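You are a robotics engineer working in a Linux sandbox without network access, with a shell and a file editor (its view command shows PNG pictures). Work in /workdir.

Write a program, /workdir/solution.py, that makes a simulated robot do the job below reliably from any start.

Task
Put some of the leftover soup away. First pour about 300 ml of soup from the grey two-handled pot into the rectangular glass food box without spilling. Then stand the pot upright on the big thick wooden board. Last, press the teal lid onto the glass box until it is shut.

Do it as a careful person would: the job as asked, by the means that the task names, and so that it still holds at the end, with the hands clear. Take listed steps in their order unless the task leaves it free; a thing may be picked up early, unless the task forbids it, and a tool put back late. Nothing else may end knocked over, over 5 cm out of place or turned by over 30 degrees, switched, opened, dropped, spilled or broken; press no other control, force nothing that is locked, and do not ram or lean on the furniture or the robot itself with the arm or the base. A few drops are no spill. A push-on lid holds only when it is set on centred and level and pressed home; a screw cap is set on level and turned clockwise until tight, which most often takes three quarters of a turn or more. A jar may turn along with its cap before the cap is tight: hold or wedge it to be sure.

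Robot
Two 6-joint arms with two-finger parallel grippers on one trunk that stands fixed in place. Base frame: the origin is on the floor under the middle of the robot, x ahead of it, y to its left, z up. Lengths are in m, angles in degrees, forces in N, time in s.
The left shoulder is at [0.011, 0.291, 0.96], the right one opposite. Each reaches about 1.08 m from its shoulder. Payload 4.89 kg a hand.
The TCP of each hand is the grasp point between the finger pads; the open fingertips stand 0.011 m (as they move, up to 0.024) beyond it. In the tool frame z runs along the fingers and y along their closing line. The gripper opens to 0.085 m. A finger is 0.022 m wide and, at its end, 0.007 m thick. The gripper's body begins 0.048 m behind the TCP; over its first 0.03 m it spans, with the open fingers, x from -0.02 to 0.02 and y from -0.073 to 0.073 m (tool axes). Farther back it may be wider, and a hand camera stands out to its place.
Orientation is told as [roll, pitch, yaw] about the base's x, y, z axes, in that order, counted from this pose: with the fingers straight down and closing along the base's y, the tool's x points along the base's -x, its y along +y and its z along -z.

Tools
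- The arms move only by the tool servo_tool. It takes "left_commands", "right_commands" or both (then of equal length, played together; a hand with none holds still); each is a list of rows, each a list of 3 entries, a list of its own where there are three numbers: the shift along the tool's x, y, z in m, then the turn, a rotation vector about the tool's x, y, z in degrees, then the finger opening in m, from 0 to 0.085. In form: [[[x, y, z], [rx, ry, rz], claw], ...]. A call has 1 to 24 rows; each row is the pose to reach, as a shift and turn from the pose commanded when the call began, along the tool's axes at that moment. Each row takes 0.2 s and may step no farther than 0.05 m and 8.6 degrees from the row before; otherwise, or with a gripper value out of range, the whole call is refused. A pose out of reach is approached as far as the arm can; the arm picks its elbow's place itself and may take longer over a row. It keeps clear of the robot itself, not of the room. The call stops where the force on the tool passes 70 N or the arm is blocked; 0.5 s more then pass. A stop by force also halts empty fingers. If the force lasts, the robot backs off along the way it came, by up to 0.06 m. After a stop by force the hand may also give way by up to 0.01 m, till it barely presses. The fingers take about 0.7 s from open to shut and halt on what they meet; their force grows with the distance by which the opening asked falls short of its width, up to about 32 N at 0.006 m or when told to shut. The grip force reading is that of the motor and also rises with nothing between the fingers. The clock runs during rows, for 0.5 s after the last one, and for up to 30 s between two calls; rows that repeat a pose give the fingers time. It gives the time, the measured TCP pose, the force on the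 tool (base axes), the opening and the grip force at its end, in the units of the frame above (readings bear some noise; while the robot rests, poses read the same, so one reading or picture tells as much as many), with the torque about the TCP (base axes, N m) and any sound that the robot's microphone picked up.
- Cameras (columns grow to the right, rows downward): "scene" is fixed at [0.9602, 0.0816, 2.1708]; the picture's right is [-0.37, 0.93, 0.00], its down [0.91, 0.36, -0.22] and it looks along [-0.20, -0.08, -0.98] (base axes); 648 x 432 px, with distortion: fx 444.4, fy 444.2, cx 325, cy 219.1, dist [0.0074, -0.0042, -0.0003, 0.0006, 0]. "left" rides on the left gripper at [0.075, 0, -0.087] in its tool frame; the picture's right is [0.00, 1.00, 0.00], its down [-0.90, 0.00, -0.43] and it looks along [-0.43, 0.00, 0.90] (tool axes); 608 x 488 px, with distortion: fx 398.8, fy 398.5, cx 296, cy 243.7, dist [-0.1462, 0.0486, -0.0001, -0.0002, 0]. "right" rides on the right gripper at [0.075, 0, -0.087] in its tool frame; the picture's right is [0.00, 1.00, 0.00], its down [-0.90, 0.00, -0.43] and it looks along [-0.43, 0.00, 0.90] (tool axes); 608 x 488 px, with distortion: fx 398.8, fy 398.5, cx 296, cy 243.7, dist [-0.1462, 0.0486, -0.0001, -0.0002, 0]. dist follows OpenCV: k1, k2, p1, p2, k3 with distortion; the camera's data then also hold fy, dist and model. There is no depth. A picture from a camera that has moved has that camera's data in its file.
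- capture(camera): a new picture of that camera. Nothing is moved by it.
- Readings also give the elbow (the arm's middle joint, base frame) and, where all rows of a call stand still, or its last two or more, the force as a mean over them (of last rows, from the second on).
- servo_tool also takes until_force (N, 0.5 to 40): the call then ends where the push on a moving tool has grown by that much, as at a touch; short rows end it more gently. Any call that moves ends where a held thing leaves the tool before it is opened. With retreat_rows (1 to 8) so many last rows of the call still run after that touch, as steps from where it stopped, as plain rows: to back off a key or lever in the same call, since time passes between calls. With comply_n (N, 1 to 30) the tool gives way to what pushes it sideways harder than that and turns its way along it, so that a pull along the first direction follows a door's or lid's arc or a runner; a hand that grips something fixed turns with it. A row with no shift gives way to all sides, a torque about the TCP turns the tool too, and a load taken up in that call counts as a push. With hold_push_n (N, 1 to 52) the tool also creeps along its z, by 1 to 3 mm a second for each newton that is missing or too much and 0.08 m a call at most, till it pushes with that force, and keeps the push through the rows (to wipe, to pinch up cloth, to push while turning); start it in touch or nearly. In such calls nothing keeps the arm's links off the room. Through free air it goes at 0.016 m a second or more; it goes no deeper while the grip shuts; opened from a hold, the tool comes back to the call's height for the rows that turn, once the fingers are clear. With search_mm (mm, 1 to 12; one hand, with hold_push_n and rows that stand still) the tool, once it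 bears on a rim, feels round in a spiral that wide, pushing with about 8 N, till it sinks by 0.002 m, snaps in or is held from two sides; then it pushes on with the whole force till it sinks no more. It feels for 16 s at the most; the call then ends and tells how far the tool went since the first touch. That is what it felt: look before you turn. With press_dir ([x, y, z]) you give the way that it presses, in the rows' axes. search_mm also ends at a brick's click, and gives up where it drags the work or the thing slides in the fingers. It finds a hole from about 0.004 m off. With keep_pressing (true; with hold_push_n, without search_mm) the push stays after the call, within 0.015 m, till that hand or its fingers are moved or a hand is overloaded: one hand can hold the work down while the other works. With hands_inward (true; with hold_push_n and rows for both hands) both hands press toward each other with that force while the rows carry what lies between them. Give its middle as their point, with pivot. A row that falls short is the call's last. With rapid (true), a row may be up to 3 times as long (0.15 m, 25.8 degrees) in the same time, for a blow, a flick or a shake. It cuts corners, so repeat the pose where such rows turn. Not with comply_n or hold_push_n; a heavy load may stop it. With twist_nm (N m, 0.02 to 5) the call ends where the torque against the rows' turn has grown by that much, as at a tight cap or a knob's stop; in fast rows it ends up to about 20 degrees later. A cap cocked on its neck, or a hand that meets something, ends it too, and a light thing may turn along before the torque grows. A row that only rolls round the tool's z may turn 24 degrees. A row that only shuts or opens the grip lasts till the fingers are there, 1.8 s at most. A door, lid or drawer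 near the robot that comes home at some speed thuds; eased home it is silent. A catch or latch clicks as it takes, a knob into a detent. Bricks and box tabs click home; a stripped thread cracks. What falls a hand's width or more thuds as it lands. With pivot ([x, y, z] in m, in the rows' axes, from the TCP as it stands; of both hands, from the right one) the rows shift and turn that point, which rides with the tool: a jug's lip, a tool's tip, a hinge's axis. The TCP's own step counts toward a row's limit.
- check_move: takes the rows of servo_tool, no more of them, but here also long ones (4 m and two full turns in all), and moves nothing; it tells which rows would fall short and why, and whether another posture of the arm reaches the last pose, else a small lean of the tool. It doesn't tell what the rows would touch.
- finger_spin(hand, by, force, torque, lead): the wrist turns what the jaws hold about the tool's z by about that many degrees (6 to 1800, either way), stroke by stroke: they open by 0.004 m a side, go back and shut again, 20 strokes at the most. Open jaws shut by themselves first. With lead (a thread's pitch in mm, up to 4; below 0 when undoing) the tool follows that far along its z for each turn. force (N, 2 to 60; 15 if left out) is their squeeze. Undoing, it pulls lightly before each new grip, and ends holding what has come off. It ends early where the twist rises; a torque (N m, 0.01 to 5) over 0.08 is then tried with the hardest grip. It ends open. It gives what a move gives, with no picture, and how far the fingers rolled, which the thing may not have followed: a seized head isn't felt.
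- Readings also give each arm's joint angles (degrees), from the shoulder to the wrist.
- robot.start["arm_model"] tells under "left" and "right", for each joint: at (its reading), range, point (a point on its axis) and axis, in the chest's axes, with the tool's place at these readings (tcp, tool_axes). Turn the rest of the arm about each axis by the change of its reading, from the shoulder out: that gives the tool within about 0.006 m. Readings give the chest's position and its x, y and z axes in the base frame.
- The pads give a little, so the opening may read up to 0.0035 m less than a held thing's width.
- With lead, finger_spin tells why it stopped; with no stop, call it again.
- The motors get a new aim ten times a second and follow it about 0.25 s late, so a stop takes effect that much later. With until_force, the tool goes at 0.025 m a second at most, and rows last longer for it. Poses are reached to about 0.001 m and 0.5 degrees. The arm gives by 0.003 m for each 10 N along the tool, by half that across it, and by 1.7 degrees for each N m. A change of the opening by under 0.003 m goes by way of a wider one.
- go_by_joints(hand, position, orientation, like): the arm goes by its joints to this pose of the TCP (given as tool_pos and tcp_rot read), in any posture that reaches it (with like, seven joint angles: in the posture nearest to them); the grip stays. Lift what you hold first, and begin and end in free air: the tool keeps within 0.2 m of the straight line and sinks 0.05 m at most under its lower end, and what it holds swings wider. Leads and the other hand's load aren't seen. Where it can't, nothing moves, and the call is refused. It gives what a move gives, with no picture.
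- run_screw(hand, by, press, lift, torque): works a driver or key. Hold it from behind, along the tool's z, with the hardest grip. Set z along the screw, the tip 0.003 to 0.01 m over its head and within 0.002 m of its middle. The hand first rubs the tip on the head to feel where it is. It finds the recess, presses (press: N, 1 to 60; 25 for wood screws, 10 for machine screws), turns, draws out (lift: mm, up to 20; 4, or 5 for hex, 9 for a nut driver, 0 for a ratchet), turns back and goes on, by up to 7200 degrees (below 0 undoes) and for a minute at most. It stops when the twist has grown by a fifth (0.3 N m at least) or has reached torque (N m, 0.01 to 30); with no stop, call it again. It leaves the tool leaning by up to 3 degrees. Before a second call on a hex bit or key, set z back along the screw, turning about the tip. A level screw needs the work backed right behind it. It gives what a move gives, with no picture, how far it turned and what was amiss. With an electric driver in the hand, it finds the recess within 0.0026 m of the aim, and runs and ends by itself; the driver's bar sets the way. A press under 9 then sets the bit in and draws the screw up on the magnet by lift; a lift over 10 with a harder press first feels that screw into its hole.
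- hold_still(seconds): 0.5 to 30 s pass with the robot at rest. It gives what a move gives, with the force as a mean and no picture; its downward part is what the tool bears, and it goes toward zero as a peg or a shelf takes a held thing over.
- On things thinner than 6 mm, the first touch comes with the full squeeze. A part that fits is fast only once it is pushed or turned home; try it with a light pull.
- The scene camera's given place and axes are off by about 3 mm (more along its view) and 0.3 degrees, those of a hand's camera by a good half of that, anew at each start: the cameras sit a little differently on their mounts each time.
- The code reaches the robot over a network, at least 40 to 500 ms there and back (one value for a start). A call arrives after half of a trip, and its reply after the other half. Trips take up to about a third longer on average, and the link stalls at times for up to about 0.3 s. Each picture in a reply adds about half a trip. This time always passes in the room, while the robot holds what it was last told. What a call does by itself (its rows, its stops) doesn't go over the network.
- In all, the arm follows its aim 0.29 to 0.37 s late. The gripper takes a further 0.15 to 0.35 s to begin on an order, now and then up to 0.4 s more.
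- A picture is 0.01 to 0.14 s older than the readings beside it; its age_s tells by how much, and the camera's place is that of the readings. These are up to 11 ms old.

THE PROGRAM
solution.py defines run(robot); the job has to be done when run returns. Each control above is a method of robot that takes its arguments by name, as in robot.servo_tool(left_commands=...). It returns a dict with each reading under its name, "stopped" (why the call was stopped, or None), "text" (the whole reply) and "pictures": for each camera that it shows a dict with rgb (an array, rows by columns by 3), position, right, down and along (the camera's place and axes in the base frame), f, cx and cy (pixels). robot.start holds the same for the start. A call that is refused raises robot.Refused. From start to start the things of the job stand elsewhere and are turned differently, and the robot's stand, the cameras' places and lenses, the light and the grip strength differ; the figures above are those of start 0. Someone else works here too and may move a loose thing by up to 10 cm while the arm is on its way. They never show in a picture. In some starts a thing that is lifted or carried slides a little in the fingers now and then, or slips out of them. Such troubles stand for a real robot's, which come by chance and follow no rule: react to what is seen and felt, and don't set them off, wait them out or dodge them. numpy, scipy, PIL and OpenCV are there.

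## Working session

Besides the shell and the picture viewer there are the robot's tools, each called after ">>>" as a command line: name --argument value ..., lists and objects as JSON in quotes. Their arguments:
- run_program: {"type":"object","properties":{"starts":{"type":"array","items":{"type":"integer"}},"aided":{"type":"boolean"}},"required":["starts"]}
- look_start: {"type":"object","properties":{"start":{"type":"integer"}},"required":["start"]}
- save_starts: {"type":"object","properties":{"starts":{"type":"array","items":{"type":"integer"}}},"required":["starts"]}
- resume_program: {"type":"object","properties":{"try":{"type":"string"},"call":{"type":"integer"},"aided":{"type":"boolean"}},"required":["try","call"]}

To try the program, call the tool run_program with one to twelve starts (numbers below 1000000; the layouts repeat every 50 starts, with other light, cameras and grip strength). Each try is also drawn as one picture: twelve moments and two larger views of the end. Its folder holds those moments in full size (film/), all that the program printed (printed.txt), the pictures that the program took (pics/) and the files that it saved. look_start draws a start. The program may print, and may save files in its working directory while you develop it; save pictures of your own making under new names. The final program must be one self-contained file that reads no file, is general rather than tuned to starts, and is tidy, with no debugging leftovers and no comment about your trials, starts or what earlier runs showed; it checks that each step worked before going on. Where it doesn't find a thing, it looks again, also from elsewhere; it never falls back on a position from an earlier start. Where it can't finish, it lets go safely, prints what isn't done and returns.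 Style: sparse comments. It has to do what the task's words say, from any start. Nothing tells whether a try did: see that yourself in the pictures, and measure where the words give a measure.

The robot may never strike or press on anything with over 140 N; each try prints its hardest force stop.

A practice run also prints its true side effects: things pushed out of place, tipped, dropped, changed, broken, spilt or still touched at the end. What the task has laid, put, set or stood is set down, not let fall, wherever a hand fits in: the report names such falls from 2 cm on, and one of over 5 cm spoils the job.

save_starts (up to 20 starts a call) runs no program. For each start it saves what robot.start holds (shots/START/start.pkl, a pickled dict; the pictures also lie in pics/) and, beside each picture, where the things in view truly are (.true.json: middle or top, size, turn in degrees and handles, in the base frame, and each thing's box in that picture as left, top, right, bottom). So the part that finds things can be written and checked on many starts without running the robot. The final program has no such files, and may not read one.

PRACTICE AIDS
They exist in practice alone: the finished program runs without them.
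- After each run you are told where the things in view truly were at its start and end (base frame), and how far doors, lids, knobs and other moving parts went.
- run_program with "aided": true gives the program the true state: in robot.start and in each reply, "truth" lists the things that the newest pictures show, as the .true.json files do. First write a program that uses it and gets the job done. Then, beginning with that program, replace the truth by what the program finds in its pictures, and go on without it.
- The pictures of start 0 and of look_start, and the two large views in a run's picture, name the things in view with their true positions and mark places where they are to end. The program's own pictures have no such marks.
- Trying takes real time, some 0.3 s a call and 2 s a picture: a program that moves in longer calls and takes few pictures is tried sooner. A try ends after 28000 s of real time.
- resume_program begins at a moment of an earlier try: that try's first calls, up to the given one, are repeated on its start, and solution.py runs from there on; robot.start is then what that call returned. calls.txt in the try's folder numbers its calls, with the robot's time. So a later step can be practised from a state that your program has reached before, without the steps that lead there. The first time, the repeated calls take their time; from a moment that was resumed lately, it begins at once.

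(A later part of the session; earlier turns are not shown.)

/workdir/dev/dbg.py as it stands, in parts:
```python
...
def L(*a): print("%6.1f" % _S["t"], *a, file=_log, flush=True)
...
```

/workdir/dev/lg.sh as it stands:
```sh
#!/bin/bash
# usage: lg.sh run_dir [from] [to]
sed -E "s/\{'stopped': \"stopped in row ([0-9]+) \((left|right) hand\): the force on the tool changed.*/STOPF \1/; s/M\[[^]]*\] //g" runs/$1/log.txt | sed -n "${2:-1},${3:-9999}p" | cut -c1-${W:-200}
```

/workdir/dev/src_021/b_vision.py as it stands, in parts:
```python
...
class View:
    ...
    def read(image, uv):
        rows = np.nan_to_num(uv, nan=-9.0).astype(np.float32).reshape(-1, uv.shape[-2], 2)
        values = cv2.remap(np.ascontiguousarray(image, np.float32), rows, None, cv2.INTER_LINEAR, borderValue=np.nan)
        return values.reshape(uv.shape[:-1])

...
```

View /workdir/runs/023_start408/film.png

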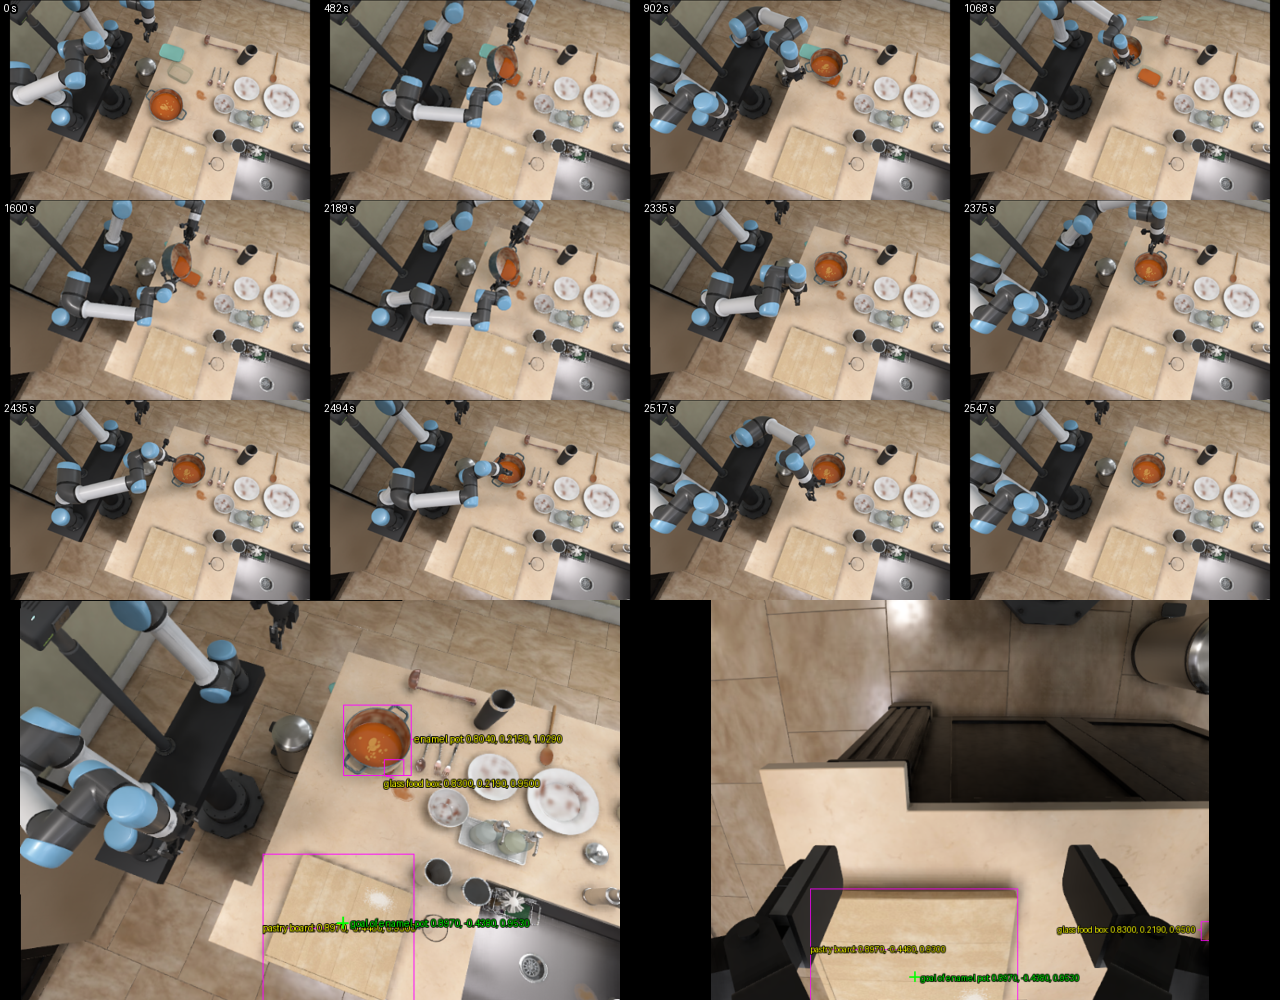

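```bash
cd /workdir; W=260 dev/lg.sh 023_start408 | grep -v "hold_ l" | head -150
```

```text
   0.0 > survey
   2.3   #1 servo l [0.57, 0.2499, 1.3507] [0.2, -4.9, 0.0] F[0.9, 0.1, -0.7] w0.0850/0 
   5.4   #2 servo r [0.5697, -0.2504, 1.3499] [0.1, -4.8, 0.1] F[0.3, 0.2, -0.1] w0.0852/0 
   5.4   spot pot (0.7310 -0.0802 1.0080 75.4)  [0.4  0.56]
   5.4   spot glass box (0.7458 0.2223 0.9790 168.7)  [0.53 0.11 0.26]
   5.4   spot board (0.8845 -0.4445 0.9450 -0.8)  [0.07 0.15 0.23]
   5.4   plan_drag 0.028 left (0.7310 -0.0802 1.0080 75.4) -> (0.6974 0.0021 1.0080 40.0) [0.012 0.012 0.012 0.012 0.012 0.012 0.012]
   5.4 > drag left
  12.6   #6 servo r [0.3992, -0.3603, 1.2703] [0.0, -0.1, 0.0] F[-0.9, -0.6, 0.5] w0.0852/0 
  17.9   #7 servo l [0.5778, -0.0406, 1.1117] [10.1, -0.1, -104.7] F[0.0, 0.6, -0.3] w0.0298/0 
  19.4   #8 servo l [0.5778, -0.0404, 1.0717] [10.1, -0.2, -104.6] F[0.1, 0.6, -0.6] w0.0298/0 
  19.4 > is_still_there
  19.4   spot pot (0.7298 -0.0795 1.0080 75.7)  [0.1  0.58]
  19.4 < is_still_there True
  24.8   #11 servo l [0.5777, -0.0404, 1.0119] [10.1, -0.2, -104.6] F[0.2, 0.5, 0.8] w0.0298/0 
  26.6   #12 servo l [0.5794, -0.0407, 1.0129] [10.3, -0.2, -104.7] F[3.69, -1.1, 0.75] w0.0120/22 
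  32.5   #13 servo l [0.6035, 0.0352, 1.0127] [9.8, -0.2, -126.2] F[-2.4, -2.4, 0.1] w0.0120/22 
  36.8   #14 servo l [0.598, 0.1199, 1.0123] [10.3, -0.1, -140.1] F[6.2, -8.7, -0.8] w0.0120/22 
  38.9   #15 servo l [0.5981, 0.1198, 1.0123] [10.3, -0.1, -140.0] F[-0.33, -0.16, -0.1] w0.0302/0 
  41.0   #16 servo l [0.5956, 0.1233, 1.0522] [9.9, 0.1, -140.0] F[-0.2, -0.2, 0.5] w0.0302/0 
  42.8   #17 servo l [0.5962, 0.1239, 1.1634] [9.9, 0.1, -140.0] F[1.4, -0.2, -0.1] w0.0302/0 
  42.8 > survey
  48.8   #18 servo l [0.5712, 0.2436, 1.3412] [0.6, -5.4, -6.7] F[0.3, -0.2, 0.7] w0.0847/0 
  50.6   #19 servo l [0.5697, 0.2502, 1.3503] [0.0, -5.1, -0.3] F[0.8, 0.0, 0.2] w0.0847/0 
  53.3   #20 servo r [0.5695, -0.2495, 1.3494] [0.0, -5.0, -0.2] F[-0.1, 0.5, 0.8] w0.0852/0 
  53.3   spot pot (0.6963 -0.0017 1.0080 40.7)  [0.54 0.57]
  53.3   spot glass box (0.7458 0.2220 0.9790 -11.7)  [0.35 0.08 0.2 ]
  53.3   spot board (0.8878 -0.4437 0.9450 -0.0)  [0.05 0.14 0.28]
  53.3 > grasp
  62.2   #24 servo l [0.5407, 0.1235, 1.1626] [-62.7, -17.8, 71.1] F[-0.2, -0.1, -0.1] w0.0299/0 
  66.2   #25 servo r [0.7972, -0.1739, 1.1623] [63.0, -17.9, 9.9] F[-0.4, 0.0, -0.4] w0.0301/0 
  66.2 > is_still_there 0.020 90
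  66.2   spot pot (0.6990 -0.0025 1.0080 41.4)  [0.32 0.35 0.53]
  66.2 < is_still_there True
  74.9   #29 servo l [0.5408, 0.1241, 1.0322] [-62.7, -17.8, 71.1] F[0.5, -0.6, 0.3] w0.0299/0 r [0.7974, -0.1747, 1.0319] [63.0, -17.9, 9.9] F[-0.5, 0.2, -0.5] w0.0301/0 
  74.9 > is_still_there
  74.9   spot pot (0.6970 -0.0025 1.0080 41.7)  [0.18 0.25 0.6 ]
  74.9 < is_still_there True
  80.9   #33 servo l [0.5895, 0.1153, 1.0075] [-62.7, -17.8, 71.1] F[0.7, -0.3, 0.6] w0.0299/0 r [0.7961, -0.1246, 1.0079] [63.0, -17.9, 9.9] F[1.0, -1.1, 0.5] w0.0301/0 
  82.7   #34 servo l [0.5901, 0.1147, 1.0091] [-62.9, -17.9, 71.6] F[1.15, -1.13, 1.44] w0.0118/22 r [0.7961, -0.125, 1.0072] [62.9, -17.6, 9.8] F[0.0, -0.44, -0.09] w0.0118/22 
  82.7 < grasp True
  87.5   #35 servo l [0.5899, 0.1152, 1.139] [-63.0, -17.6, 71.5] F[-1.7, 1.5, -14.8] w0.0118/22 r [0.7961, -0.1249, 1.1393] [63.0, -17.5, 9.8] F[2.6, -0.3, -15.7] w0.0120/22 
  87.5 > pour
  87.5 > hover_over_box
  93.0   #36 servo l [0.6107, 0.382, 1.1397] [-62.8, -18.1, 30.4] F[-0.6, 1.8, -16.1] w0.0118/22 r [0.6108, 0.0634, 1.1391] [63.2, -17.8, -30.8] F[0.4, -3.3, -15.0] w0.0116/21 
  93.0 > weight 60
 172.4 < weight 31.537000000000006
 172.4   spot glass box (0.8285 0.2235 0.9790 171.4)  [0.13 0.12 0.28]
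 180.4   #60 servo l [0.724, 0.0508, 1.1391] [-62.9, -17.9, 35.8] F[-0.8, 9.0, -16.4] w0.0118/22 r [0.751, -0.2717, 1.1391] [62.7, -17.5, -25.6] F[-0.6, -8.0, -15.3] w0.0116/22 
 185.2   #61 servo l [0.8377, -0.285, 1.0732] [-62.7, -18.1, 40.6] F[-2.0, 9.9, -15.6] w0.0118/22 r [0.8901, -0.604, 1.0744] [62.4, -17.6, -20.6] F[1.0, -10.1, -15.5] w0.0116/22 
 185.2   spot glass box (0.8250 0.2255 0.9790 -8.8)  [0.31]
 191.4   #63 servo l [0.7241, 0.0503, 1.139] [-62.9, -17.7, 35.6] F[-1.4, 11.0, -15.5] w0.0118/22 r [0.751, -0.2719, 1.1385] [62.6, -17.6, -25.9] F[0.8, -10.2, -14.8] w0.0116/21 
 196.1   #64 servo l [0.6897, 0.3886, 1.1398] [-62.7, -18.1, 30.6] F[-0.3, 9.5, -16.8] w0.0118/22 r [0.6897, 0.065, 1.1383] [63.0, -17.8, -30.8] F[1.4, -10.3, -15.5] w0.0116/22 
 196.1   spot glass box (0.8265 0.2253 0.9790 171.2)  [0.   0.17 0.19]
 196.1 < hover_over_box 0
 196.1 > tilt 0 36 2.500
 204.9   #68 servo l [0.7087, 0.3888, 1.1422] [-45.0, 12.8, 29.5] F[-0.9, 9.6, -15.8] w0.0118/22 r [0.7082, 0.065, 1.1414] [45.1, 12.9, -29.8] F[-0.3, -9.6, -16.2] w0.0116/23 
 204.9 < tilt 36
 204.9 > tilt 36 42.000 0.800
 208.5   #69 servo l [0.7159, 0.3888, 1.1426] [-42.0, 17.7, 30.4] F[-0.5, 11.1, -16.0] w0.0118/22 r [0.7163, 0.0653, 1.1409] [42.3, 18.1, -30.4] F[0.1, -10.1, -16.4] w0.0116/22 
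 208.5 < tilt 42.0
 208.5 > weight 3
 212.5 < weight 31.53
 212.5 > weight 6
 220.4 < weight 31.525
 220.4 > tilt 42.000 48.000 0.800
 224.1   #73 servo l [0.7248, 0.3883, 1.1442] [-39.1, 22.8, 31.6] F[-1.5, 7.8, -11.8] w0.0118/23 r [0.7241, 0.0651, 1.142] [39.0, 23.1, -31.5] F[0.6, -7.5, -14.8] w0.0116/22 
 224.1 < tilt 48.0
 224.1 > weight 3
 228.1 < weight 31.020000000000003
 228.1 > weight 6
 236.0 < weight 30.814999999999998
 236.0 > tilt 48.000 54.000 0.800
 239.7   #77 servo l [0.7344, 0.3882, 1.1438] [-35.4, 28.0, 32.8] F[-0.5, 8.6, -15.3] w0.0119/22 r [0.7339, 0.0654, 1.1429] [35.6, 28.1, -33.0] F[0.2, -8.1, -14.8] w0.0116/22 
 239.7 < tilt 54.0
 239.7 > weight 3
 243.7 < weight 29.509999999999998
 243.7 > weight 24
 275.4 < weight 29.3075
 275.4 > tilt 54.000 57.236 0.800
 278.1   #87 servo l [0.74, 0.3886, 1.1438] [-33.4, 30.9, 34.0] F[0.4, 7.9, -14.5] w0.0123/22 r [0.7392, 0.0662, 1.1433] [33.6, 30.5, -33.9] F[-0.7, -8.6, -15.4] w0.0116/22 
 278.1 < tilt 57.23609999999998
 278.1 > weight 3
 282.1 < weight 29.06
 282.1 > weight 24
 313.9 < weight 28.8575
 313.9 > tilt 57.236 58.582 0.800
 315.8   #97 servo l [0.7421, 0.3868, 1.1442] [-32.0, 32.1, 34.8] F[-1.0, 4.6, -12.7] w0.0144/21 r [0.7411, 0.066, 1.1428] [31.2, 32.3, -35.8] F[0.6, -4.3, -16.0] w0.0144/22 
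 315.8 < tilt 58.58219999999996
 315.8 > weight 3
 319.7 < weight 29.0
 319.7 > weight 24
 351.4 < weight 28.88125
 351.4 > tilt 58.582 60.028 0.800
 353.3   #107 servo l [0.7447, 0.3878, 1.1446] [-30.8, 33.1, 35.8] F[-0.5, 5.4, -13.7] w0.0144/22 r [0.744, 0.0665, 1.1428] [30.4, 33.6, -36.3] F[0.7, -5.2, -13.8] w0.0144/22 
 353.3 < tilt 60.028049999999936
 353.3 > weight 3
 357.2 < weight 28.939999999999998
 357.2 > weight 24
 389.0 < weight 28.837500000000002
 389.0 > tilt 60.028 61.290 0.800
 390.8   #117 servo l [0.7475, 0.3872, 1.1441] [-29.9, 34.2, 36.1] F[0.6, 6.2, -14.3] w0.0144/23 r [0.7464, 0.0661, 1.1433] [29.5, 34.3, -36.8] F[-0.6, -6.3, -15.0] w0.0146/22 
 390.8 < tilt 61.29014999999992
 390.8 > weight 3
 394.8 < weight 29.02
 394.8 > weight 24
 426.6 < weight 28.88
 426.6 > tilt 61.290 62.731 0.800
 428.5   #127 servo l [0.75, 0.3874, 1.1441] [-29.0, 35.4, 36.8] F[-0.6, 6.5, -13.4] w0.0144/21 r [0.7496, 0.0662, 1.1431] [28.5, 35.5, -37.3] F[0.0, -6.7, -14.8] w0.0146/22 
 428.5 < tilt 62.73074999999989
 428.5 > weight 3
 432.5 < weight 28.83
 432.5 > weight 24
 464.4 < weight 28.936249999999998
 464.4 > tilt 62.731 64.408 0.800
 466.4   #137 servo l [0.7534, 0.3874, 1.1444] [-27.8, 36.7, 37.6] F[-0.5, 5.5, -14.1] w0.0144/22 r [0.7525, 0.0663, 1.1427] [27.5, 36.9, -38.1] F[0.5, -6.4, -13.4] w0.0146/22 
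 466.4 < tilt 64.40759999999985
 466.4 > weight 3
 470.4 < weight 28.840000000000003
 470.4 > weight 24
 502.3 < weight 28.8275
 502.3 > tilt 64.408 65.628 0.800
 504.2   #147 servo l [0.7557, 0.3874, 1.1445] [-26.9, 37.7, 38.0] F[1.1, 5.8, -14.1] w0.0148/22 r [0.7548, 0.0661, 1.1438] [26.5, 38.0, -38.7] F[0.0, -6.5, -14.5] w0.0146/22 
 504.2 < tilt 65.62769999999982
 504.2 > weight 3
 508.1 < weight 28.689999999999998
 508.1 > weight 24
 539.8 < weight 28.84125
 539.8 > tilt 65.628 66.906 0.800
 541.6   #157 servo l [0.7577, 0.3875, 1.1441] [-26.2, 38.6, 38.7] F[-0.2, 4.6, -14.7] w0.0148/22 r [0.7574, 0.0665, 1.144] [25.5, 39.2, -39.1] F[-0.5, -4.8, -14.2] w0.0146/22 
 541.6 < tilt 66.90554999999979
 541.6 > weight 3
 545.6 < weight 28.91
 545.6 > weight 24
 577.5 < weight 28.79625
 577.5 > tilt 66.906 67.994 0.800
 579.4   #167 servo l [0.7604, 0.3878, 1.1435] [-24.5, 39.4, 39.5] F[0.9, 5.6, -15.0] w0.0148/22 r [0.7597, 0.0668, 1.1428] [24.3, 39.9, -40.0] F[-0.5, -5.9, -14.9] w0.0146/22 
 579.4 < tilt 67.99439999999977
 579.4 > weight 3
 583.4 < weight 28.83
 583.4 > weight 24
 615.1 < weight 28.8575
 615.1 > tilt 67.994 69.340 0.800
 617.0   #177 servo l [0.7635, 0.3877, 1.1439] [-23.5, 40.3, 40.3] F[-0.4, 5.5, -13.8] w0.0148/22 r [0.7623, 0.067, 1.1433] [23.3, 40.7, -40.8] F[-0.3, -5.5, -14.2] w0.0155/22 
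 617.0 < tilt 69.34049999999975
 617.0 > weight 3
 621.0 < weight 28.9
 621.0 > weight 24
 652.8 < weight 28.80875
 652.8 > tilt 69.340 70.482 0.800
```

```bash
cd /workdir && W=330 dev/lg.sh 023_start408 | grep -v "hold_ l" | grep -v -E "> weight|< tilt|> tilt" | sed -n '100,260p'
```

```text
 728.4 < weight 28.848750000000003
 730.3   #207 servo l [0.7716, 0.3871, 1.1447] [-20.1, 43.3, 42.5] F[-0.2, 6.2, -13.4] w0.0150/22 r [0.7706, 0.0666, 1.1434] [19.5, 43.5, -43.4] F[0.1, -6.5, -14.8] w0.0155/22 
 734.3 < weight 28.810000000000002
 766.0 < weight 28.8625
 767.9   #217 servo l [0.7746, 0.3877, 1.1448] [-18.8, 44.3, 43.6] F[-0.3, 6.1, -14.6] w0.0150/22 r [0.7744, 0.0669, 1.1443] [18.5, 44.7, -44.1] F[0.1, -6.9, -14.6] w0.0155/22 
 771.9 < weight 28.93
 803.5 < weight 28.887499999999996
 805.5   #227 servo l [0.7784, 0.3875, 1.1441] [-17.5, 45.2, 44.2] F[0.1, 6.1, -15.2] w0.0150/22 r [0.7764, 0.0668, 1.1431] [17.4, 45.7, -45.3] F[0.3, -6.7, -15.4] w0.0155/22 
 809.4 < weight 28.88
 841.1 < weight 28.861250000000002
 843.0   #237 servo l [0.7772, 0.3883, 1.1543] [-17.0, 45.5, 45.0] F[0.5, 0.3, -0.1] w0.0000/17 r [0.7716, 0.0682, 1.1504] [17.8, 46.0, -44.8] F[-0.4, 0.2, 0.4] w0.0000/17 {'stopped': 'stopped in row 3 (right hand): the held thing left the tool; the commanded pose is now the measured one', 'right hand out of reach, approached as
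 843.0 > put_back
 843.0 > let_go
 846.0   #238 servo l [0.777, 0.3867, 1.1491] [-16.7, 46.2, 45.0] F[0.01, -0.05, -0.04] w0.0297/0 r [0.7718, 0.0674, 1.1488] [17.7, 46.1, -44.8] F[-0.07, 0.0, 0.1] w0.0302/0 
 847.5   #239 servo l [0.7776, 0.3889, 1.1505] [-17.0, 45.7, 44.8] F[1.7, -0.2, -0.4] w0.0297/0 {'left hand out of reach, approached as far as the arm can': 'row 2 (row 2: joint 3 at its end (1 is at the shoulder); short by 0.011 m and 0.0 degrees)'}
 849.9   #240 servo l [0.6774, 0.3934, 1.2604] [-17.0, 45.7, 44.8] F[0.3, 0.5, 0.3] w0.0297/0 
 851.5   #241 servo r [0.7737, 0.0564, 1.1572] [18.1, 46.0, -44.8] F[0.3, -0.5, -0.3] w0.0302/0 {'right hand out of reach, approached as far as the arm can': 'row 3 (row 3: joint 3 at its end (1 is at the shoulder); short by 0.015 m and 0.0 degrees)'}
 853.8   #242 servo r [0.6909, 0.0017, 1.2671] [18.1, 46.0, -44.9] F[-0.5, 0.4, -1.1] w0.0302/0 
 853.8 > survey
 858.0   #243 servo l [0.5709, 0.2501, 1.3496] [-0.1, -4.7, 0.1] F[0.1, 0.0, 0.8] w0.0849/0 
 862.0   #244 servo r [0.5702, -0.25, 1.3489] [0.1, -5.0, -0.2] F[0.8, -0.9, -0.4] w0.0852/0 
 862.0   spot pot None  
 866.9   #248 servo r [0.3997, -0.3588, 1.2691] [0.1, -0.1, -0.1] F[-0.4, 0.2, 0.7] w0.0852/0 
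 869.0   #249 servo l [0.6759, 0.2617, 1.2653] [-0.2, 2.5, -14.5] F[0.6, 0.3, 0.3] w0.0849/0 
 869.0   spot pot (0.7638 0.2893 1.0080 123.1)  [0.02 0.36]
 869.0   spot glass box None  
 872.7   #252 servo l [0.6759, 0.2618, 1.2653] [-0.2, 2.5, -14.4] F[-0.08, -0.13, -0.11] w0.0849/0 
 872.7   spot glass box None  
 878.0   #255 servo l [0.4004, 0.3596, 1.2712] [-0.1, 0.2, 0.0] F[-0.6, 0.2, 0.3] w0.0849/0 
 883.0   #256 servo r [0.6555, 0.1429, 1.2429] [10.7, 28.6, -90.5] F[-0.1, 0.4, -0.2] w0.0852/0 
 883.0   spot glass box None  
 890.8   #259 servo r [0.6794, -0.119, 1.2636] [0.0, 2.4, 26.0] F[0.1, -0.3, 0.6] w0.0852/0 
 890.8   spot glass box None  
 896.7   #262 servo r [0.3991, -0.3588, 1.2686] [0.1, -0.1, -0.1] F[0.0, 0.3, 0.8] w0.0852/0 
 901.1   #263 servo l [0.6392, -0.0358, 1.2521] [0.0, -7.3, -38.2] F[-0.1, -0.2, 0.6] w0.0849/0 
 901.1   spot glass box None  
 907.6   #266 servo l [0.4005, 0.3601, 1.2714] [-0.1, 0.0, 0.0] F[0.3, 1.7, -0.4] w0.0849/0 
 910.9   #267 servo r [0.674, -0.4475, 1.2628] [0.0, 2.3, -2.5] F[0.5, 1.2, -0.1] w0.0852/0 
 910.9   spot glass box None  
 916.2   #270 servo r [0.3994, -0.3591, 1.2689] [0.2, -0.1, 0.0] F[0.4, 0.1, -0.2] w0.0852/0 
 922.0   #271 servo l [0.6364, -0.288, 1.219] [-19.4, 35.4, 78.3] F[0.1, 0.1, -0.9] w0.0849/0 
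 923.3   #272 servo l [0.6376, -0.2911, 1.2185] [-19.5, 35.4, 78.2] F[-0.8, 0.6, -0.2] w0.0849/0 
 923.3   spot glass box None  
 930.6   #275 servo l [0.7974, 0.2716, 1.2511] [-0.2, -7.2, -11.3] F[-0.8, 0.6, -0.4] w0.0849/0 
 930.6   spot glass box None  
 936.7   #278 servo l [0.4005, 0.3604, 1.2707] [0.0, 0.1, 0.0] F[-0.8, 0.3, 0.5] w0.0849/0 
 942.2   #279 servo r [0.7804, 0.1179, 1.2168] [19.5, 35.5, -92.5] F[0.0, -0.2, 0.1] w0.0852/0 
 942.2   spot glass box (0.8105 0.3423 0.9790 164.7)  [0.05 0.38]
 942.2   spot board (0.8873 -0.4435 0.9450 -0.3)  [0.05 0.11 0.3 ]
 942.2   plan_drag 0.027 left (0.7638 0.2893 1.0080 -56.9) -> (0.6991 0.3123 1.0080 40.0) [0.012 0.012 0.012 0.005 0.012 0.012 0.012]
 942.2 > drag left
 951.1   #282 servo r [0.4001, -0.3588, 1.2679] [0.1, 0.1, -0.1] F[-0.1, 0.1, -0.5] w0.0852/0 
 954.6   #283 servo l [0.631, 0.2027, 1.112] [9.9, 0.3, -56.8] F[-0.3, 0.6, -0.2] w0.0303/0 
 956.1   #284 servo l [0.6295, 0.2009, 1.0788] [10.3, 0.0, -57.0] F[-6.5, -5.4, 14.2] w0.0355/9 
 956.1 > is_still_there
 956.1   spot pot None  
 956.1 < is_still_there False
 959.4   #287 servo l [0.6324, 0.2037, 1.0919] [10.1, 0.1, -57.0] F[-0.1, 0.2, 0.6] w0.0297/0 {'stopped': 'stopped in row 4 (left hand): the held thing left the tool; the commanded pose is now the measured one', 'stopped in row 4 (left hand)': 'the held thing left the tool; the commanded pose is now the measured one'}
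 961.3   #288 servo l [0.6325, 0.2029, 1.2021] [10.2, 0.0, -57.1] F[0.4, -0.3, 0.6] w0.0297/0 
 961.3 > survey
 964.8   #289 servo l [0.5686, 0.25, 1.3498] [-0.2, -5.2, -0.1] F[-0.4, -1.5, -0.4] w0.0853/0 
 967.5   #290 servo r [0.5712, -0.2482, 1.3483] [0.1, -4.8, -0.3] F[-0.5, 0.2, -0.1] w0.0852/0 
 968.9   #291 servo r [0.5697, -0.2505, 1.3504] [0.2, -4.8, 0.2] F[0.4, -0.9, 0.3] w0.0852/0 
 968.9   spot pot None  
 973.8   #295 servo r [0.4002, -0.3611, 1.2693] [0.0, -0.1, 0.4] F[-0.4, 0.9, 0.1] w0.0852/0 
 975.9   #296 servo l [0.675, 0.2608, 1.2651] [0.0, 2.2, -14.5] F[-0.4, 0.5, -0.7] w0.0853/0 
 975.9   spot pot (0.7683 0.2923 1.0080 124.1)  [0.01 0.34]
 975.9   spot glass box None  
 979.8   #299 servo l [0.6749, 0.2608, 1.2652] [0.0, 2.2, -14.5] F[0.22, -0.07, 0.32] w0.0853/0 
 979.8   spot glass box None  
 985.0   #302 servo l [0.3992, 0.3592, 1.2687] [0.1, -0.3, 0.0] F[-0.4, -0.5, -0.8] w0.0853/0 
 990.1   #303 servo r [0.6532, 0.1411, 1.2433] [10.9, 28.4, -90.2] F[0.2, 0.4, 1.8] w0.0852/0 
 990.1   spot glass box None  
 997.9   #306 servo r [0.6788, -0.1209, 1.2638] [-0.1, 2.5, 25.9] F[0.9, -0.3, -0.1] w0.0852/0 
 997.9   spot glass box None  
1003.5   #309 servo r [0.401, -0.3608, 1.2689] [-0.1, 0.0, 0.0] F[-0.1, -0.4, 0.5] w0.0852/0 
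1008.0   #310 servo l [0.637, -0.0358, 1.2514] [0.1, -7.6, -38.5] F[-0.7, -0.4, -0.7] w0.0853/0 
1008.0   spot glass box None  
1014.4   #313 servo l [0.3989, 0.36, 1.2694] [0.2, -0.3, -0.1] F[1.0, -0.3, 0.7] w0.0853/0 
1017.6   #314 servo r [0.6746, -0.4489, 1.2642] [-0.3, 2.5, -2.4] F[-0.2, 0.4, 0.2] w0.0852/0 
1017.6   spot glass box None  
1023.0   #317 servo r [0.3999, -0.3611, 1.2685] [0.0, -0.3, 0.3] F[-0.1, -0.3, -1.0] w0.0852/0 
1028.8   #318 servo l [0.6344, -0.2889, 1.217] [-19.7, 35.3, 77.9] F[-0.1, 0.5, 0.5] w0.0853/0 
1030.1   #319 servo l [0.6354, -0.2917, 1.2169] [-19.8, 35.3, 77.9] F[0.4, 0.0, -0.2] w0.0853/0 
1030.1   spot glass box None  
1037.3   #322 servo l [0.7974, 0.2704, 1.2513] [0.2, -7.7, -11.8] F[0.5, -0.5, -0.7] w0.0853/0 
1037.3   spot glass box None  
1043.4   #325 servo l [0.3995, 0.3597, 1.2692] [0.1, -0.4, -0.3] F[-0.2, 0.0, 0.2] w0.0853/0 
1048.8   #326 servo r [0.778, 0.1163, 1.2168] [19.6, 35.7, -92.3] F[0.5, 0.5, -0.1] w0.0852/0 
1048.8   spot glass box (0.8138 0.3435 0.9790 170.7)  [0.   0.34]
1048.8   spot board (0.8883 -0.4435 0.9450 -0.2)  [0.06 0.12 0.29]
1048.8   plan_drag 0.027 left (0.7683 0.2923 1.0080 -55.9) -> (0.7258 0.3622 1.0080 30.0) [0.012 0.012 0.01  0.003 0.012 0.012 0.012]
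1048.8 > drag left
1058.2   #329 servo r [0.3995, -0.3614, 1.2689] [0.1, -0.2, 0.3] F[1.0, -0.1, 0.5] w0.0852/0 
1064.0   #330 servo l [0.6356, 0.2037, 1.1118] [-10.1, -0.2, 123.3] F[-0.5, -1.1, -0.1] w0.0300/0 
1065.3   #331 servo l [0.6366, 0.2033, 1.112] [-10.1, -0.2, 123.7] F[0.9, -0.6, -0.1] w0.0300/0 
1066.8   #332 servo l [0.6356, 0.2009, 1.0769] [-9.7, 0.3, 124.0] F[-5.1, -3.5, 7.9] w0.0322/4 
1066.8 > is_still_there
1066.8   spot pot None  
1066.8 < is_still_there False
1070.5   #335 servo l [0.6371, 0.2029, 1.1116] [-10.2, 0.0, 124.2] F[-0.3, -0.2, -0.5] w0.0302/0 {'heard': 'thud, thud'}
1072.3   #336 servo l [0.6366, 0.2038, 1.2209] [-10.1, 0.0, 124.2] F[0.2, 0.2, 0.1] w0.0302/0 
1072.3 > survey
1078.2   #337 servo l [0.5694, 0.25, 1.3488] [0.2, -5.2, 0.5] F[-0.6, 0.0, -0.2] w0.0846/0 
1079.5   #338 servo l [0.5695, 0.2501, 1.3497] [0.2, -5.2, 0.1] F[-0.6, 0.4, -0.2] w0.0846/0 
1082.1   #339 servo r [0.5702, -0.2515, 1.3491] [0.0, -4.9, 0.1] F[1.1, 0.4, 0.0] w0.0852/0 
1082.1   spot pot (0.5838 0.3593 1.0080 50.2)  [0.58 0.  ]
1082.1   spot glass box (0.8255 0.2175 0.9790 172.0)  [0.15 0.21 0.67]
1082.1   spot board (0.8895 -0.4477 0.9450 0.5)  [0.08 0.1  0.28]
1082.1   plan_drag 0.029 left (0.5838 0.3593 1.0080 50.2) -> (0.6072 0.3757 1.0080 20.0) [0.012 0.012 0.012 0.012 0.012 0.012 0.012]
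1082.1 > drag left
1089.4   #343 servo r [0.3998, -0.3627, 1.2689] [0.0, -0.3, 0.3] F[0.7, -0.1, -0.3] w0.0852/0 
1091.0   #344 servo r [0.3997, -0.3591, 1.2705] [-0.2, 0.3, -0.2] F[0.2, 0.4, 0.0] w0.0852/0 
1094.4   #345 servo l [0.4623, 0.4604, 1.1116] [-10.2, 0.0, 50.0] F[-0.3, 0.6, -0.9] w0.0300/0 
1095.9   #346 servo l [0.4628, 0.4605, 1.0718] [-10.2, 0.0, 50.0] F[0.1, -0.3, -0.8] w0.0300/0 
1095.9 > is_still_there
1095.9   spot pot (0.5840 0.3588 1.0080 50.7)  [0.16 0.55]
1095.9 < is_still_there True
1101.2   #349 servo l [0.4626, 0.4604, 1.011] [-10.2, 0.0, 50.0] F[-0.3, -0.2, 0.5] w0.0300/0 
1102.8   #350 servo l [0.462, 0.4611, 1.011] [-10.2, 0.0, 50.0] F[-1.4, 1.4, -0.07] w0.0114/22 
1108.7   #351 servo l [0.5147, 0.505, 1.0102] [-10.2, 0.0, 32.2] F[-1.1, -0.3, 0.6] w0.0114/22 
1113.0   #352 servo l [0.5538, 0.5236, 1.01] [-10.1, -0.1, 20.8] F[-1.7, -2.56, 0.12] w0.0114/22 
1114.8   #353 servo l [0.5538, 0.5238, 1.011] [-10.1, -0.1, 19.7] F[-0.55, -0.58, -1.0] w0.0307/0 
1116.9   #354 servo l [0.5529, 0.5248, 1.0513] [-10.1, -0.1, 19.8] F[0.4, -0.1, -0.4] w0.0307/0 
1118.8   #355 servo l [0.5526, 0.5242, 1.1613] [-10.0, -0.2, 19.8] F[0.6, 0.5, -0.6] w0.0307/0 
1118.8 > survey
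1122.3   #356 servo l [0.5683, 0.2493, 1.3498] [0.1, -5.0, 0.1] F[-0.4, 0.0, -0.2] w0.0850/0 
1125.0   #357 servo r [0.571, -0.249, 1.3485] [0.0, -4.6, -0.3] F[0.3, -0.1, -0.9] w0.0852/0 
1125.0   spot pot (0.6113 0.3745 1.0080 22.3)  [0.68 0.  ]
1125.0   spot glass box (0.8240 0.2180 0.9790 171.6)  [0.2  0.22 0.65]
1125.0   spot board (0.9023 -0.4475 0.9450 0.2)  [0.07 0.23 0.14]
1125.0 > grasp
1133.2   #361 servo l [0.5038, 0.5425, 1.1619] [-62.8, -17.8, 52.9] F[0.1, 0.6, 0.0] w0.0304/0 
1137.7   #362 servo r [0.6536, 0.1805, 1.162] [62.8, -17.3, -8.6] F[0.1, 0.6, -0.5] w0.0302/0 
1137.7 > is_still_there 0.020 90
1137.7   spot pot (0.6130 0.3765 1.0080 22.3)  [0.3  0.35 0.42]
1137.7 < is_still_there True
1146.5   #366 servo l [0.5036, 0.5419, 1.0313] [-62.8, -17.8, 52.9] F[-0.2, -0.1, 0.3] w0.0304/0 r [0.6535, 0.1796, 1.031] [62.8, -17.3, -8.6] F[-0.4, -0.8, -1.1] w0.0302/0 
1146.5 > is_still_there
1146.5   spot pot (0.6118 0.3753 1.0080 22.2)  [0.2  0.26 0.52]
1146.5 < is_still_there True
1152.5   #370 servo l [0.548, 0.5187, 1.0074] [-62.7, -17.8, 52.9] F[0.2, 0.2, 0.4] w0.0304/0 r [0.6688, 0.2267, 1.0068] [62.8, -17.3, -8.6] F[-0.1, 0.4, 0.2] w0.0302/0 
1154.3   #371 servo l [0.5478, 0.519, 1.0071] [-62.7, -17.6, 53.0] F[0.07, 0.15, 0.05] w0.0119/21 r [0.6679, 0.2287, 1.0083] [63.0, -17.5, -8.5] F[0.09, 1.25, 1.47] w0.0116/22 
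1154.3 < grasp True
1158.2   #372 servo l [0.5481, 0.5192, 1.1373] [-63.0, -17.7, 53.1] F[1.8, -2.7, -15.0] w0.0119/22 r [0.6686, 0.2282, 1.1372] [62.9, -17.5, -8.5] F[-2.2, 2.9, -15.1] w0.0116/22 
1158.2 > pour
1158.2 > hover_over_box
1162.5   #373 servo l [0.6891, 0.3763, 1.1382] [-62.6, -17.9, 30.6] F[0.2, 1.1, -13.9] w0.0119/22 r [0.6899, 0.0609, 1.1379] [63.0, -17.4, -30.9] F[-0.5, 0.4, -14.3] w0.0116/22 
1162.5   spot glass box (0.8255 0.2135 0.9790 178.2)  [0.09 0.11 0.41]
1162.5 < hover_over_box 0
1171.3   #377 servo l [0.7069, 0.3763, 1.1409] [-45.3, 12.8, 29.9] F[0.9, 2.3, -15.1] w0.0116/22 r [0.7073, 0.0604, 1.1406] [45.3, 13.3, -29.9] F[-0.3, -3.2, -12.5] w0.0116/22 
1173.2   #378 servo l [0.709, 0.3762, 1.1408] [-44.6, 14.0, 30.1] F[0.3, 2.7, -14.6] w0.0116/21 r [0.7095, 0.0603, 1.1403] [44.7, 14.6, -30.0] F[-0.8, -2.1, -14.4] w0.0116/22 
1177.1 < weight 29.05
1208.9 < weight 28.823750000000004
1210.7   #388 servo l [0.7102, 0.3764, 1.1404] [-44.1, 15.0, 30.1] F[0.2, 1.3, -15.3] w0.0116/22 r [0.7101, 0.0606, 1.1405] [44.1, 15.6, -30.1] F[-1.4, -1.7, -13.3] w0.0116/22 
1214.7 < weight 28.729999999999997
1246.3 < weight 28.85125
1248.2   #398 servo l [0.7123, 0.3763, 1.1404] [-43.3, 16.1, 30.2] F[1.2, 2.7, -14.9] w0.0116/22 r [0.7118, 0.0604, 1.1408] [43.4, 16.7, -30.3] F[-0.9, -1.6, -14.2] w0.0116/22 
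1252.2 < weight 29.03
1283.8 < weight 28.86125
1285.6   #408 servo l [0.7132, 0.3762, 1.1409] [-42.5, 17.2, 30.6] F[0.6, 1.7, -15.3] w0.0116/22 r [0.7134, 0.0603, 1.1405] [42.7, 17.8, -30.5] F[-1.4, -3.3, -14.2] w0.0116/22 
```

```bash
cd /workdir && for d in runs/02[0123]_start*; do python - "$d" <<'E'
import sys,re
d=sys.argv[1];L=open(d+'/log.txt').read().split('\n')
o=[];t=None;g=None
for i,l in enumerate(L):
    if '< tilt' in l:
        m=re.findall(r'w([\d.]+)/(\d+)',L[i-1])
        if len(m)==2: o.append('%.0f:%.1f/%.1f'%(float(l.split()[-1]),1000*float(m[0][0]),1000*float(m[1][0])));g=m[0][1]+'/'+m[1][1]
print(d[5:],g,*o[:11])
E
done
```

```text
020_start114 36/36 36:11.5/11.6 42:11.5/11.6 48:11.5/11.6 54:11.5/11.6 56:11.5/11.6 57:11.5/11.6 0:11.5/11.6
020_start118 26/27 36:11.5/11.9 42:11.5/11.9 48:11.5/11.9 54:11.5/11.9
020_start122 23/24 36:11.5/11.7 42:11.5/11.7 48:11.5/12.2 54:11.9/12.2
020_start123 22/23 36:11.5/11.4 42:11.5/11.4 48:11.5/12.0 54:11.5/12.0
020_start129 42/42 36:11.5/11.5 42:11.5/11.5 48:12.3/11.5 54:12.3/11.5
020_start130 30/29 36:11.5/12.2 42:11.5/12.2 48:11.5/12.2 54:11.5/12.2
020_start131 22/22 36:11.4/11.8 42:11.4/11.8 48:11.4/11.8 54:12.0/11.8 57:12.3/12.0 59:12.3/12.3 59:13.2/12.7 0:12.1/11.4
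020_start132 21/21 36:11.6/11.8 42:11.6/11.8 48:11.6/11.8 54:11.8/11.8
020_start135 43/42 36:11.8/11.6 42:11.8/11.6 48:11.8/11.6 54:11.8/11.6
020_start137 28/28 36:11.6/11.7 42:11.6/11.7 48:11.6/11.7 54:11.6/11.7
020_start138 42/41 36:11.6/11.6 42:11.6/11.6 48:11.6/11.6 54:11.6/11.6 56:11.6/11.6 57:11.6/11.6 0:11.6/11.6
020_start139 37/37 36:11.6/11.5 42:11.6/11.5 48:11.6/11.5 54:11.6/11.5 56:11.6/11.5 0:11.6/11.5
021_start209 29/28 36:11.6/11.7 42:11.6/11.7 48:11.6/11.7 54:11.6/11.7 57:11.6/11.8 58:11.6/11.4 0:11.6/11.5
021_start218 42/42 36:11.8/11.8 42:11.8/11.8 48:11.8/11.8 54:11.8/11.8 57:11.8/11.8 57:11.8/11.8 0:11.8/11.8
021_start220 23/23 36:11.6/11.6 42:11.6/11.6 48:11.6/11.6 54:11.6/11.6 57:11.6/11.6 58:11.6/11.6 0:11.6/11.6
021_start222 30/30 36:11.6/11.8 42:11.6/11.8 48:11.6/11.8 54:11.6/11.8 57:11.6/11.9 58:11.6/11.9 0:11.6/11.7
021_start223 43/43 36:11.6/11.4 42:11.6/11.4 48:11.6/11.4 54:11.6/11.4 57:11.6/11.4 57:11.6/11.4 58:11.6/11.4 0:11.6/12.1
021_start224 22/21 36:11.7/11.7 42:11.7/11.7 48:11.7/11.7 54:11.7/11.7 58:11.9/11.7 59:11.9/12.4 0:11.6/11.7
021_start229 35/36 36:12.2/11.5 42:12.2/11.5 48:12.2/11.5 54:12.2/11.5 57:12.2/11.5 0:11.7/12.3
021_start230 33/33 36:11.6/12.1 42:11.6/12.1 48:11.9/12.1 54:11.9/12.1 57:11.9/12.1 58:11.9/12.1 0:11.6/12.1
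021_start232 45/45 36:11.5/11.7 42:11.5/11.7 48:11.5/11.7 54:11.5/11.7 55:11.5/11.7 56:11.5/11.7 0:11.5/11.7
021_start234 21/21 36:12.0/11.3 42:12.0/11.3 48:12.0/11.3 54:12.0/11.3 58:12.3/12.1 0:12.0/11.8
021_start235 30/29 36:11.5/11.5 42:11.5/11.5 48:11.5/11.5 54:11.5/11.5 57:11.5/11.5 57:11.5/11.5 0:11.5/11.5
021_start237 21/21 36:11.5/11.6 42:11.5/11.6 48:11.5/11.6 54:11.5/11.6 56:11.5/11.6 58:11.9/11.6 0:11.6/11.6
022_start300 26/26 36:11.7/11.5 42:11.7/11.5 48:11.7/11.5 54:11.7/11.5 57:11.7/11.5 58:11.7/11.5 0:11.6/11.5
022_start303 26/27 36:12.0/11.6 42:12.0/11.6 48:12.0/11.6 54:12.0/11.6 57:12.0/12.0 57:12.0/12.0 0:12.0/11.6
022_start305 32/32 36:11.5/11.6 42:11.5/11.6 48:11.5/11.6 54:11.5/11.6 56:11.5/11.6 0:11.5/11.6
022_start306 25/25 36:11.6/12.1 42:11.6/12.1 48:11.6/12.1 54:11.6/12.1 57:11.6/12.5 58:11.6/12.5 59:11.6/12.5 0:11.6/11.9
022_start307 42/42 36:11.8/11.8 42:11.8/11.8 48:11.8/11.8 54:11.8/11.8 57:11.8/11.8 57:11.8/11.8 0:11.8/11.5
022_start309 26/26 36:11.9/11.6 42:11.9/11.6 48:11.9/11.6 54:11.9/11.6 57:11.9/11.6 58:11.9/11.6 0:11.9/11.6
022_start310 34/34 36:11.7/11.6 42:11.7/11.6 48:11.7/11.6 54:11.7/11.6 56:11.7/11.6 56:11.7/11.6 0:11.7/11.6
022_start311 33/34 36:11.5/12.2 42:11.5/12.2 48:11.5/12.2 54:11.5/12.2 56:11.5/12.2 57:11.5/12.2 58:11.5/12.2 0:11.5/12.8
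022_start316 33/32 36:12.4/11.6 42:12.4/11.6 48:12.4/11.6 54:12.4/11.6 57:12.4/11.6 58:12.4/11.6 0:12.4/11.6
022_start319 34/34 36:11.8/11.4 42:11.8/11.4 48:11.8/11.4 54:11.8/11.4 56:11.8/11.4 57:11.8/11.4 58:11.8/12.2 0:11.8/11.9
022_start332 40/41 36:11.4/11.4 42:11.4/11.4 48:11.4/11.4 54:11.4/11.4 57:11.4/11.4 57:11.4/11.4 0:11.4/11.4
022_start339 38/38 36:11.3/11.6 42:11.3/11.6 48:11.3/11.6 54:11.3/11.6 56:12.1/11.6 56:12.1/11.6 57:12.1/11.6 0:11.4/11.6
023_start401 38/38 36:11.5/11.5 42:11.5/11.5 48:11.5/11.5 54:11.5/11.5 58:11.5/11.5 0:11.5/11.5
023_start402 34/34 36:11.5/11.9 42:11.5/11.9 48:11.5/11.9 54:11.5/11.9 57:11.5/11.9 57:11.5/11.9 0:11.5/11.9
023_start404 28/28 36:11.9/11.6 42:11.9/11.6 48:11.9/11.6 54:11.9/11.6 57:11.9/11.6 0:11.9/11.6
023_start408 21/22 36:11.8/11.6 42:11.8/11.6 48:11.8/11.6 54:11.9/11.6 57:12.3/11.6 59:14.4/14.4 60:14.4/14.4 61:14.4/14.6 63:14.4/14.6 64:14.4/14.6 66:14.8/14.6
023_start412 39/39 36:11.7/11.6 42:11.7/11.6 48:11.7/11.6 54:11.7/11.6 56:11.7/11.6 57:11.7/11.6 0:11.7/11.6
023_start413 40/40 36:11.5/11.4 42:11.5/11.4 48:11.5/11.4 54:11.5/11.4 57:11.5/11.4 0:11.5/11.6
023_start415 31/30 36:11.5/11.9 42:11.5/11.9 48:11.5/11.9 54:11.5/11.9 57:11.5/11.9 58:11.5/11.9 0:11.5/11.9
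023_start417 33/33 36:11.5/11.5 42:11.5/11.7 48:11.5/11.7 54:11.5/11.7 57:11.5/12.6 58:11.5/12.2 0:11.5/11.4
023_start421 30/30 36:11.8/11.9 42:11.8/11.9 48:11.8/11.9 54:11.8/11.9 56:11.8/11.9 57:11.8/11.9 0:11.8/11.9
023_start425 33/32 36:11.7/11.9 42:11.7/11.9 48:11.7/11.9 54:11.7/11.9 57:11.7/11.6 58:11.7/11.6 0:11.7/11.6
023_start426 38/38 36:11.5/11.7 42:11.5/11.7 48:11.5/11.7 54:11.5/11.7 57:11.5/11.7 0:11.5/11.7
023_start427 37/37 36:11.8/11.9 42:11.8/11.9 48:11.8/11.9 54:11.8/11.9 56:11.8/11.9 56:11.8/11.9 0:11.8/11.9
```

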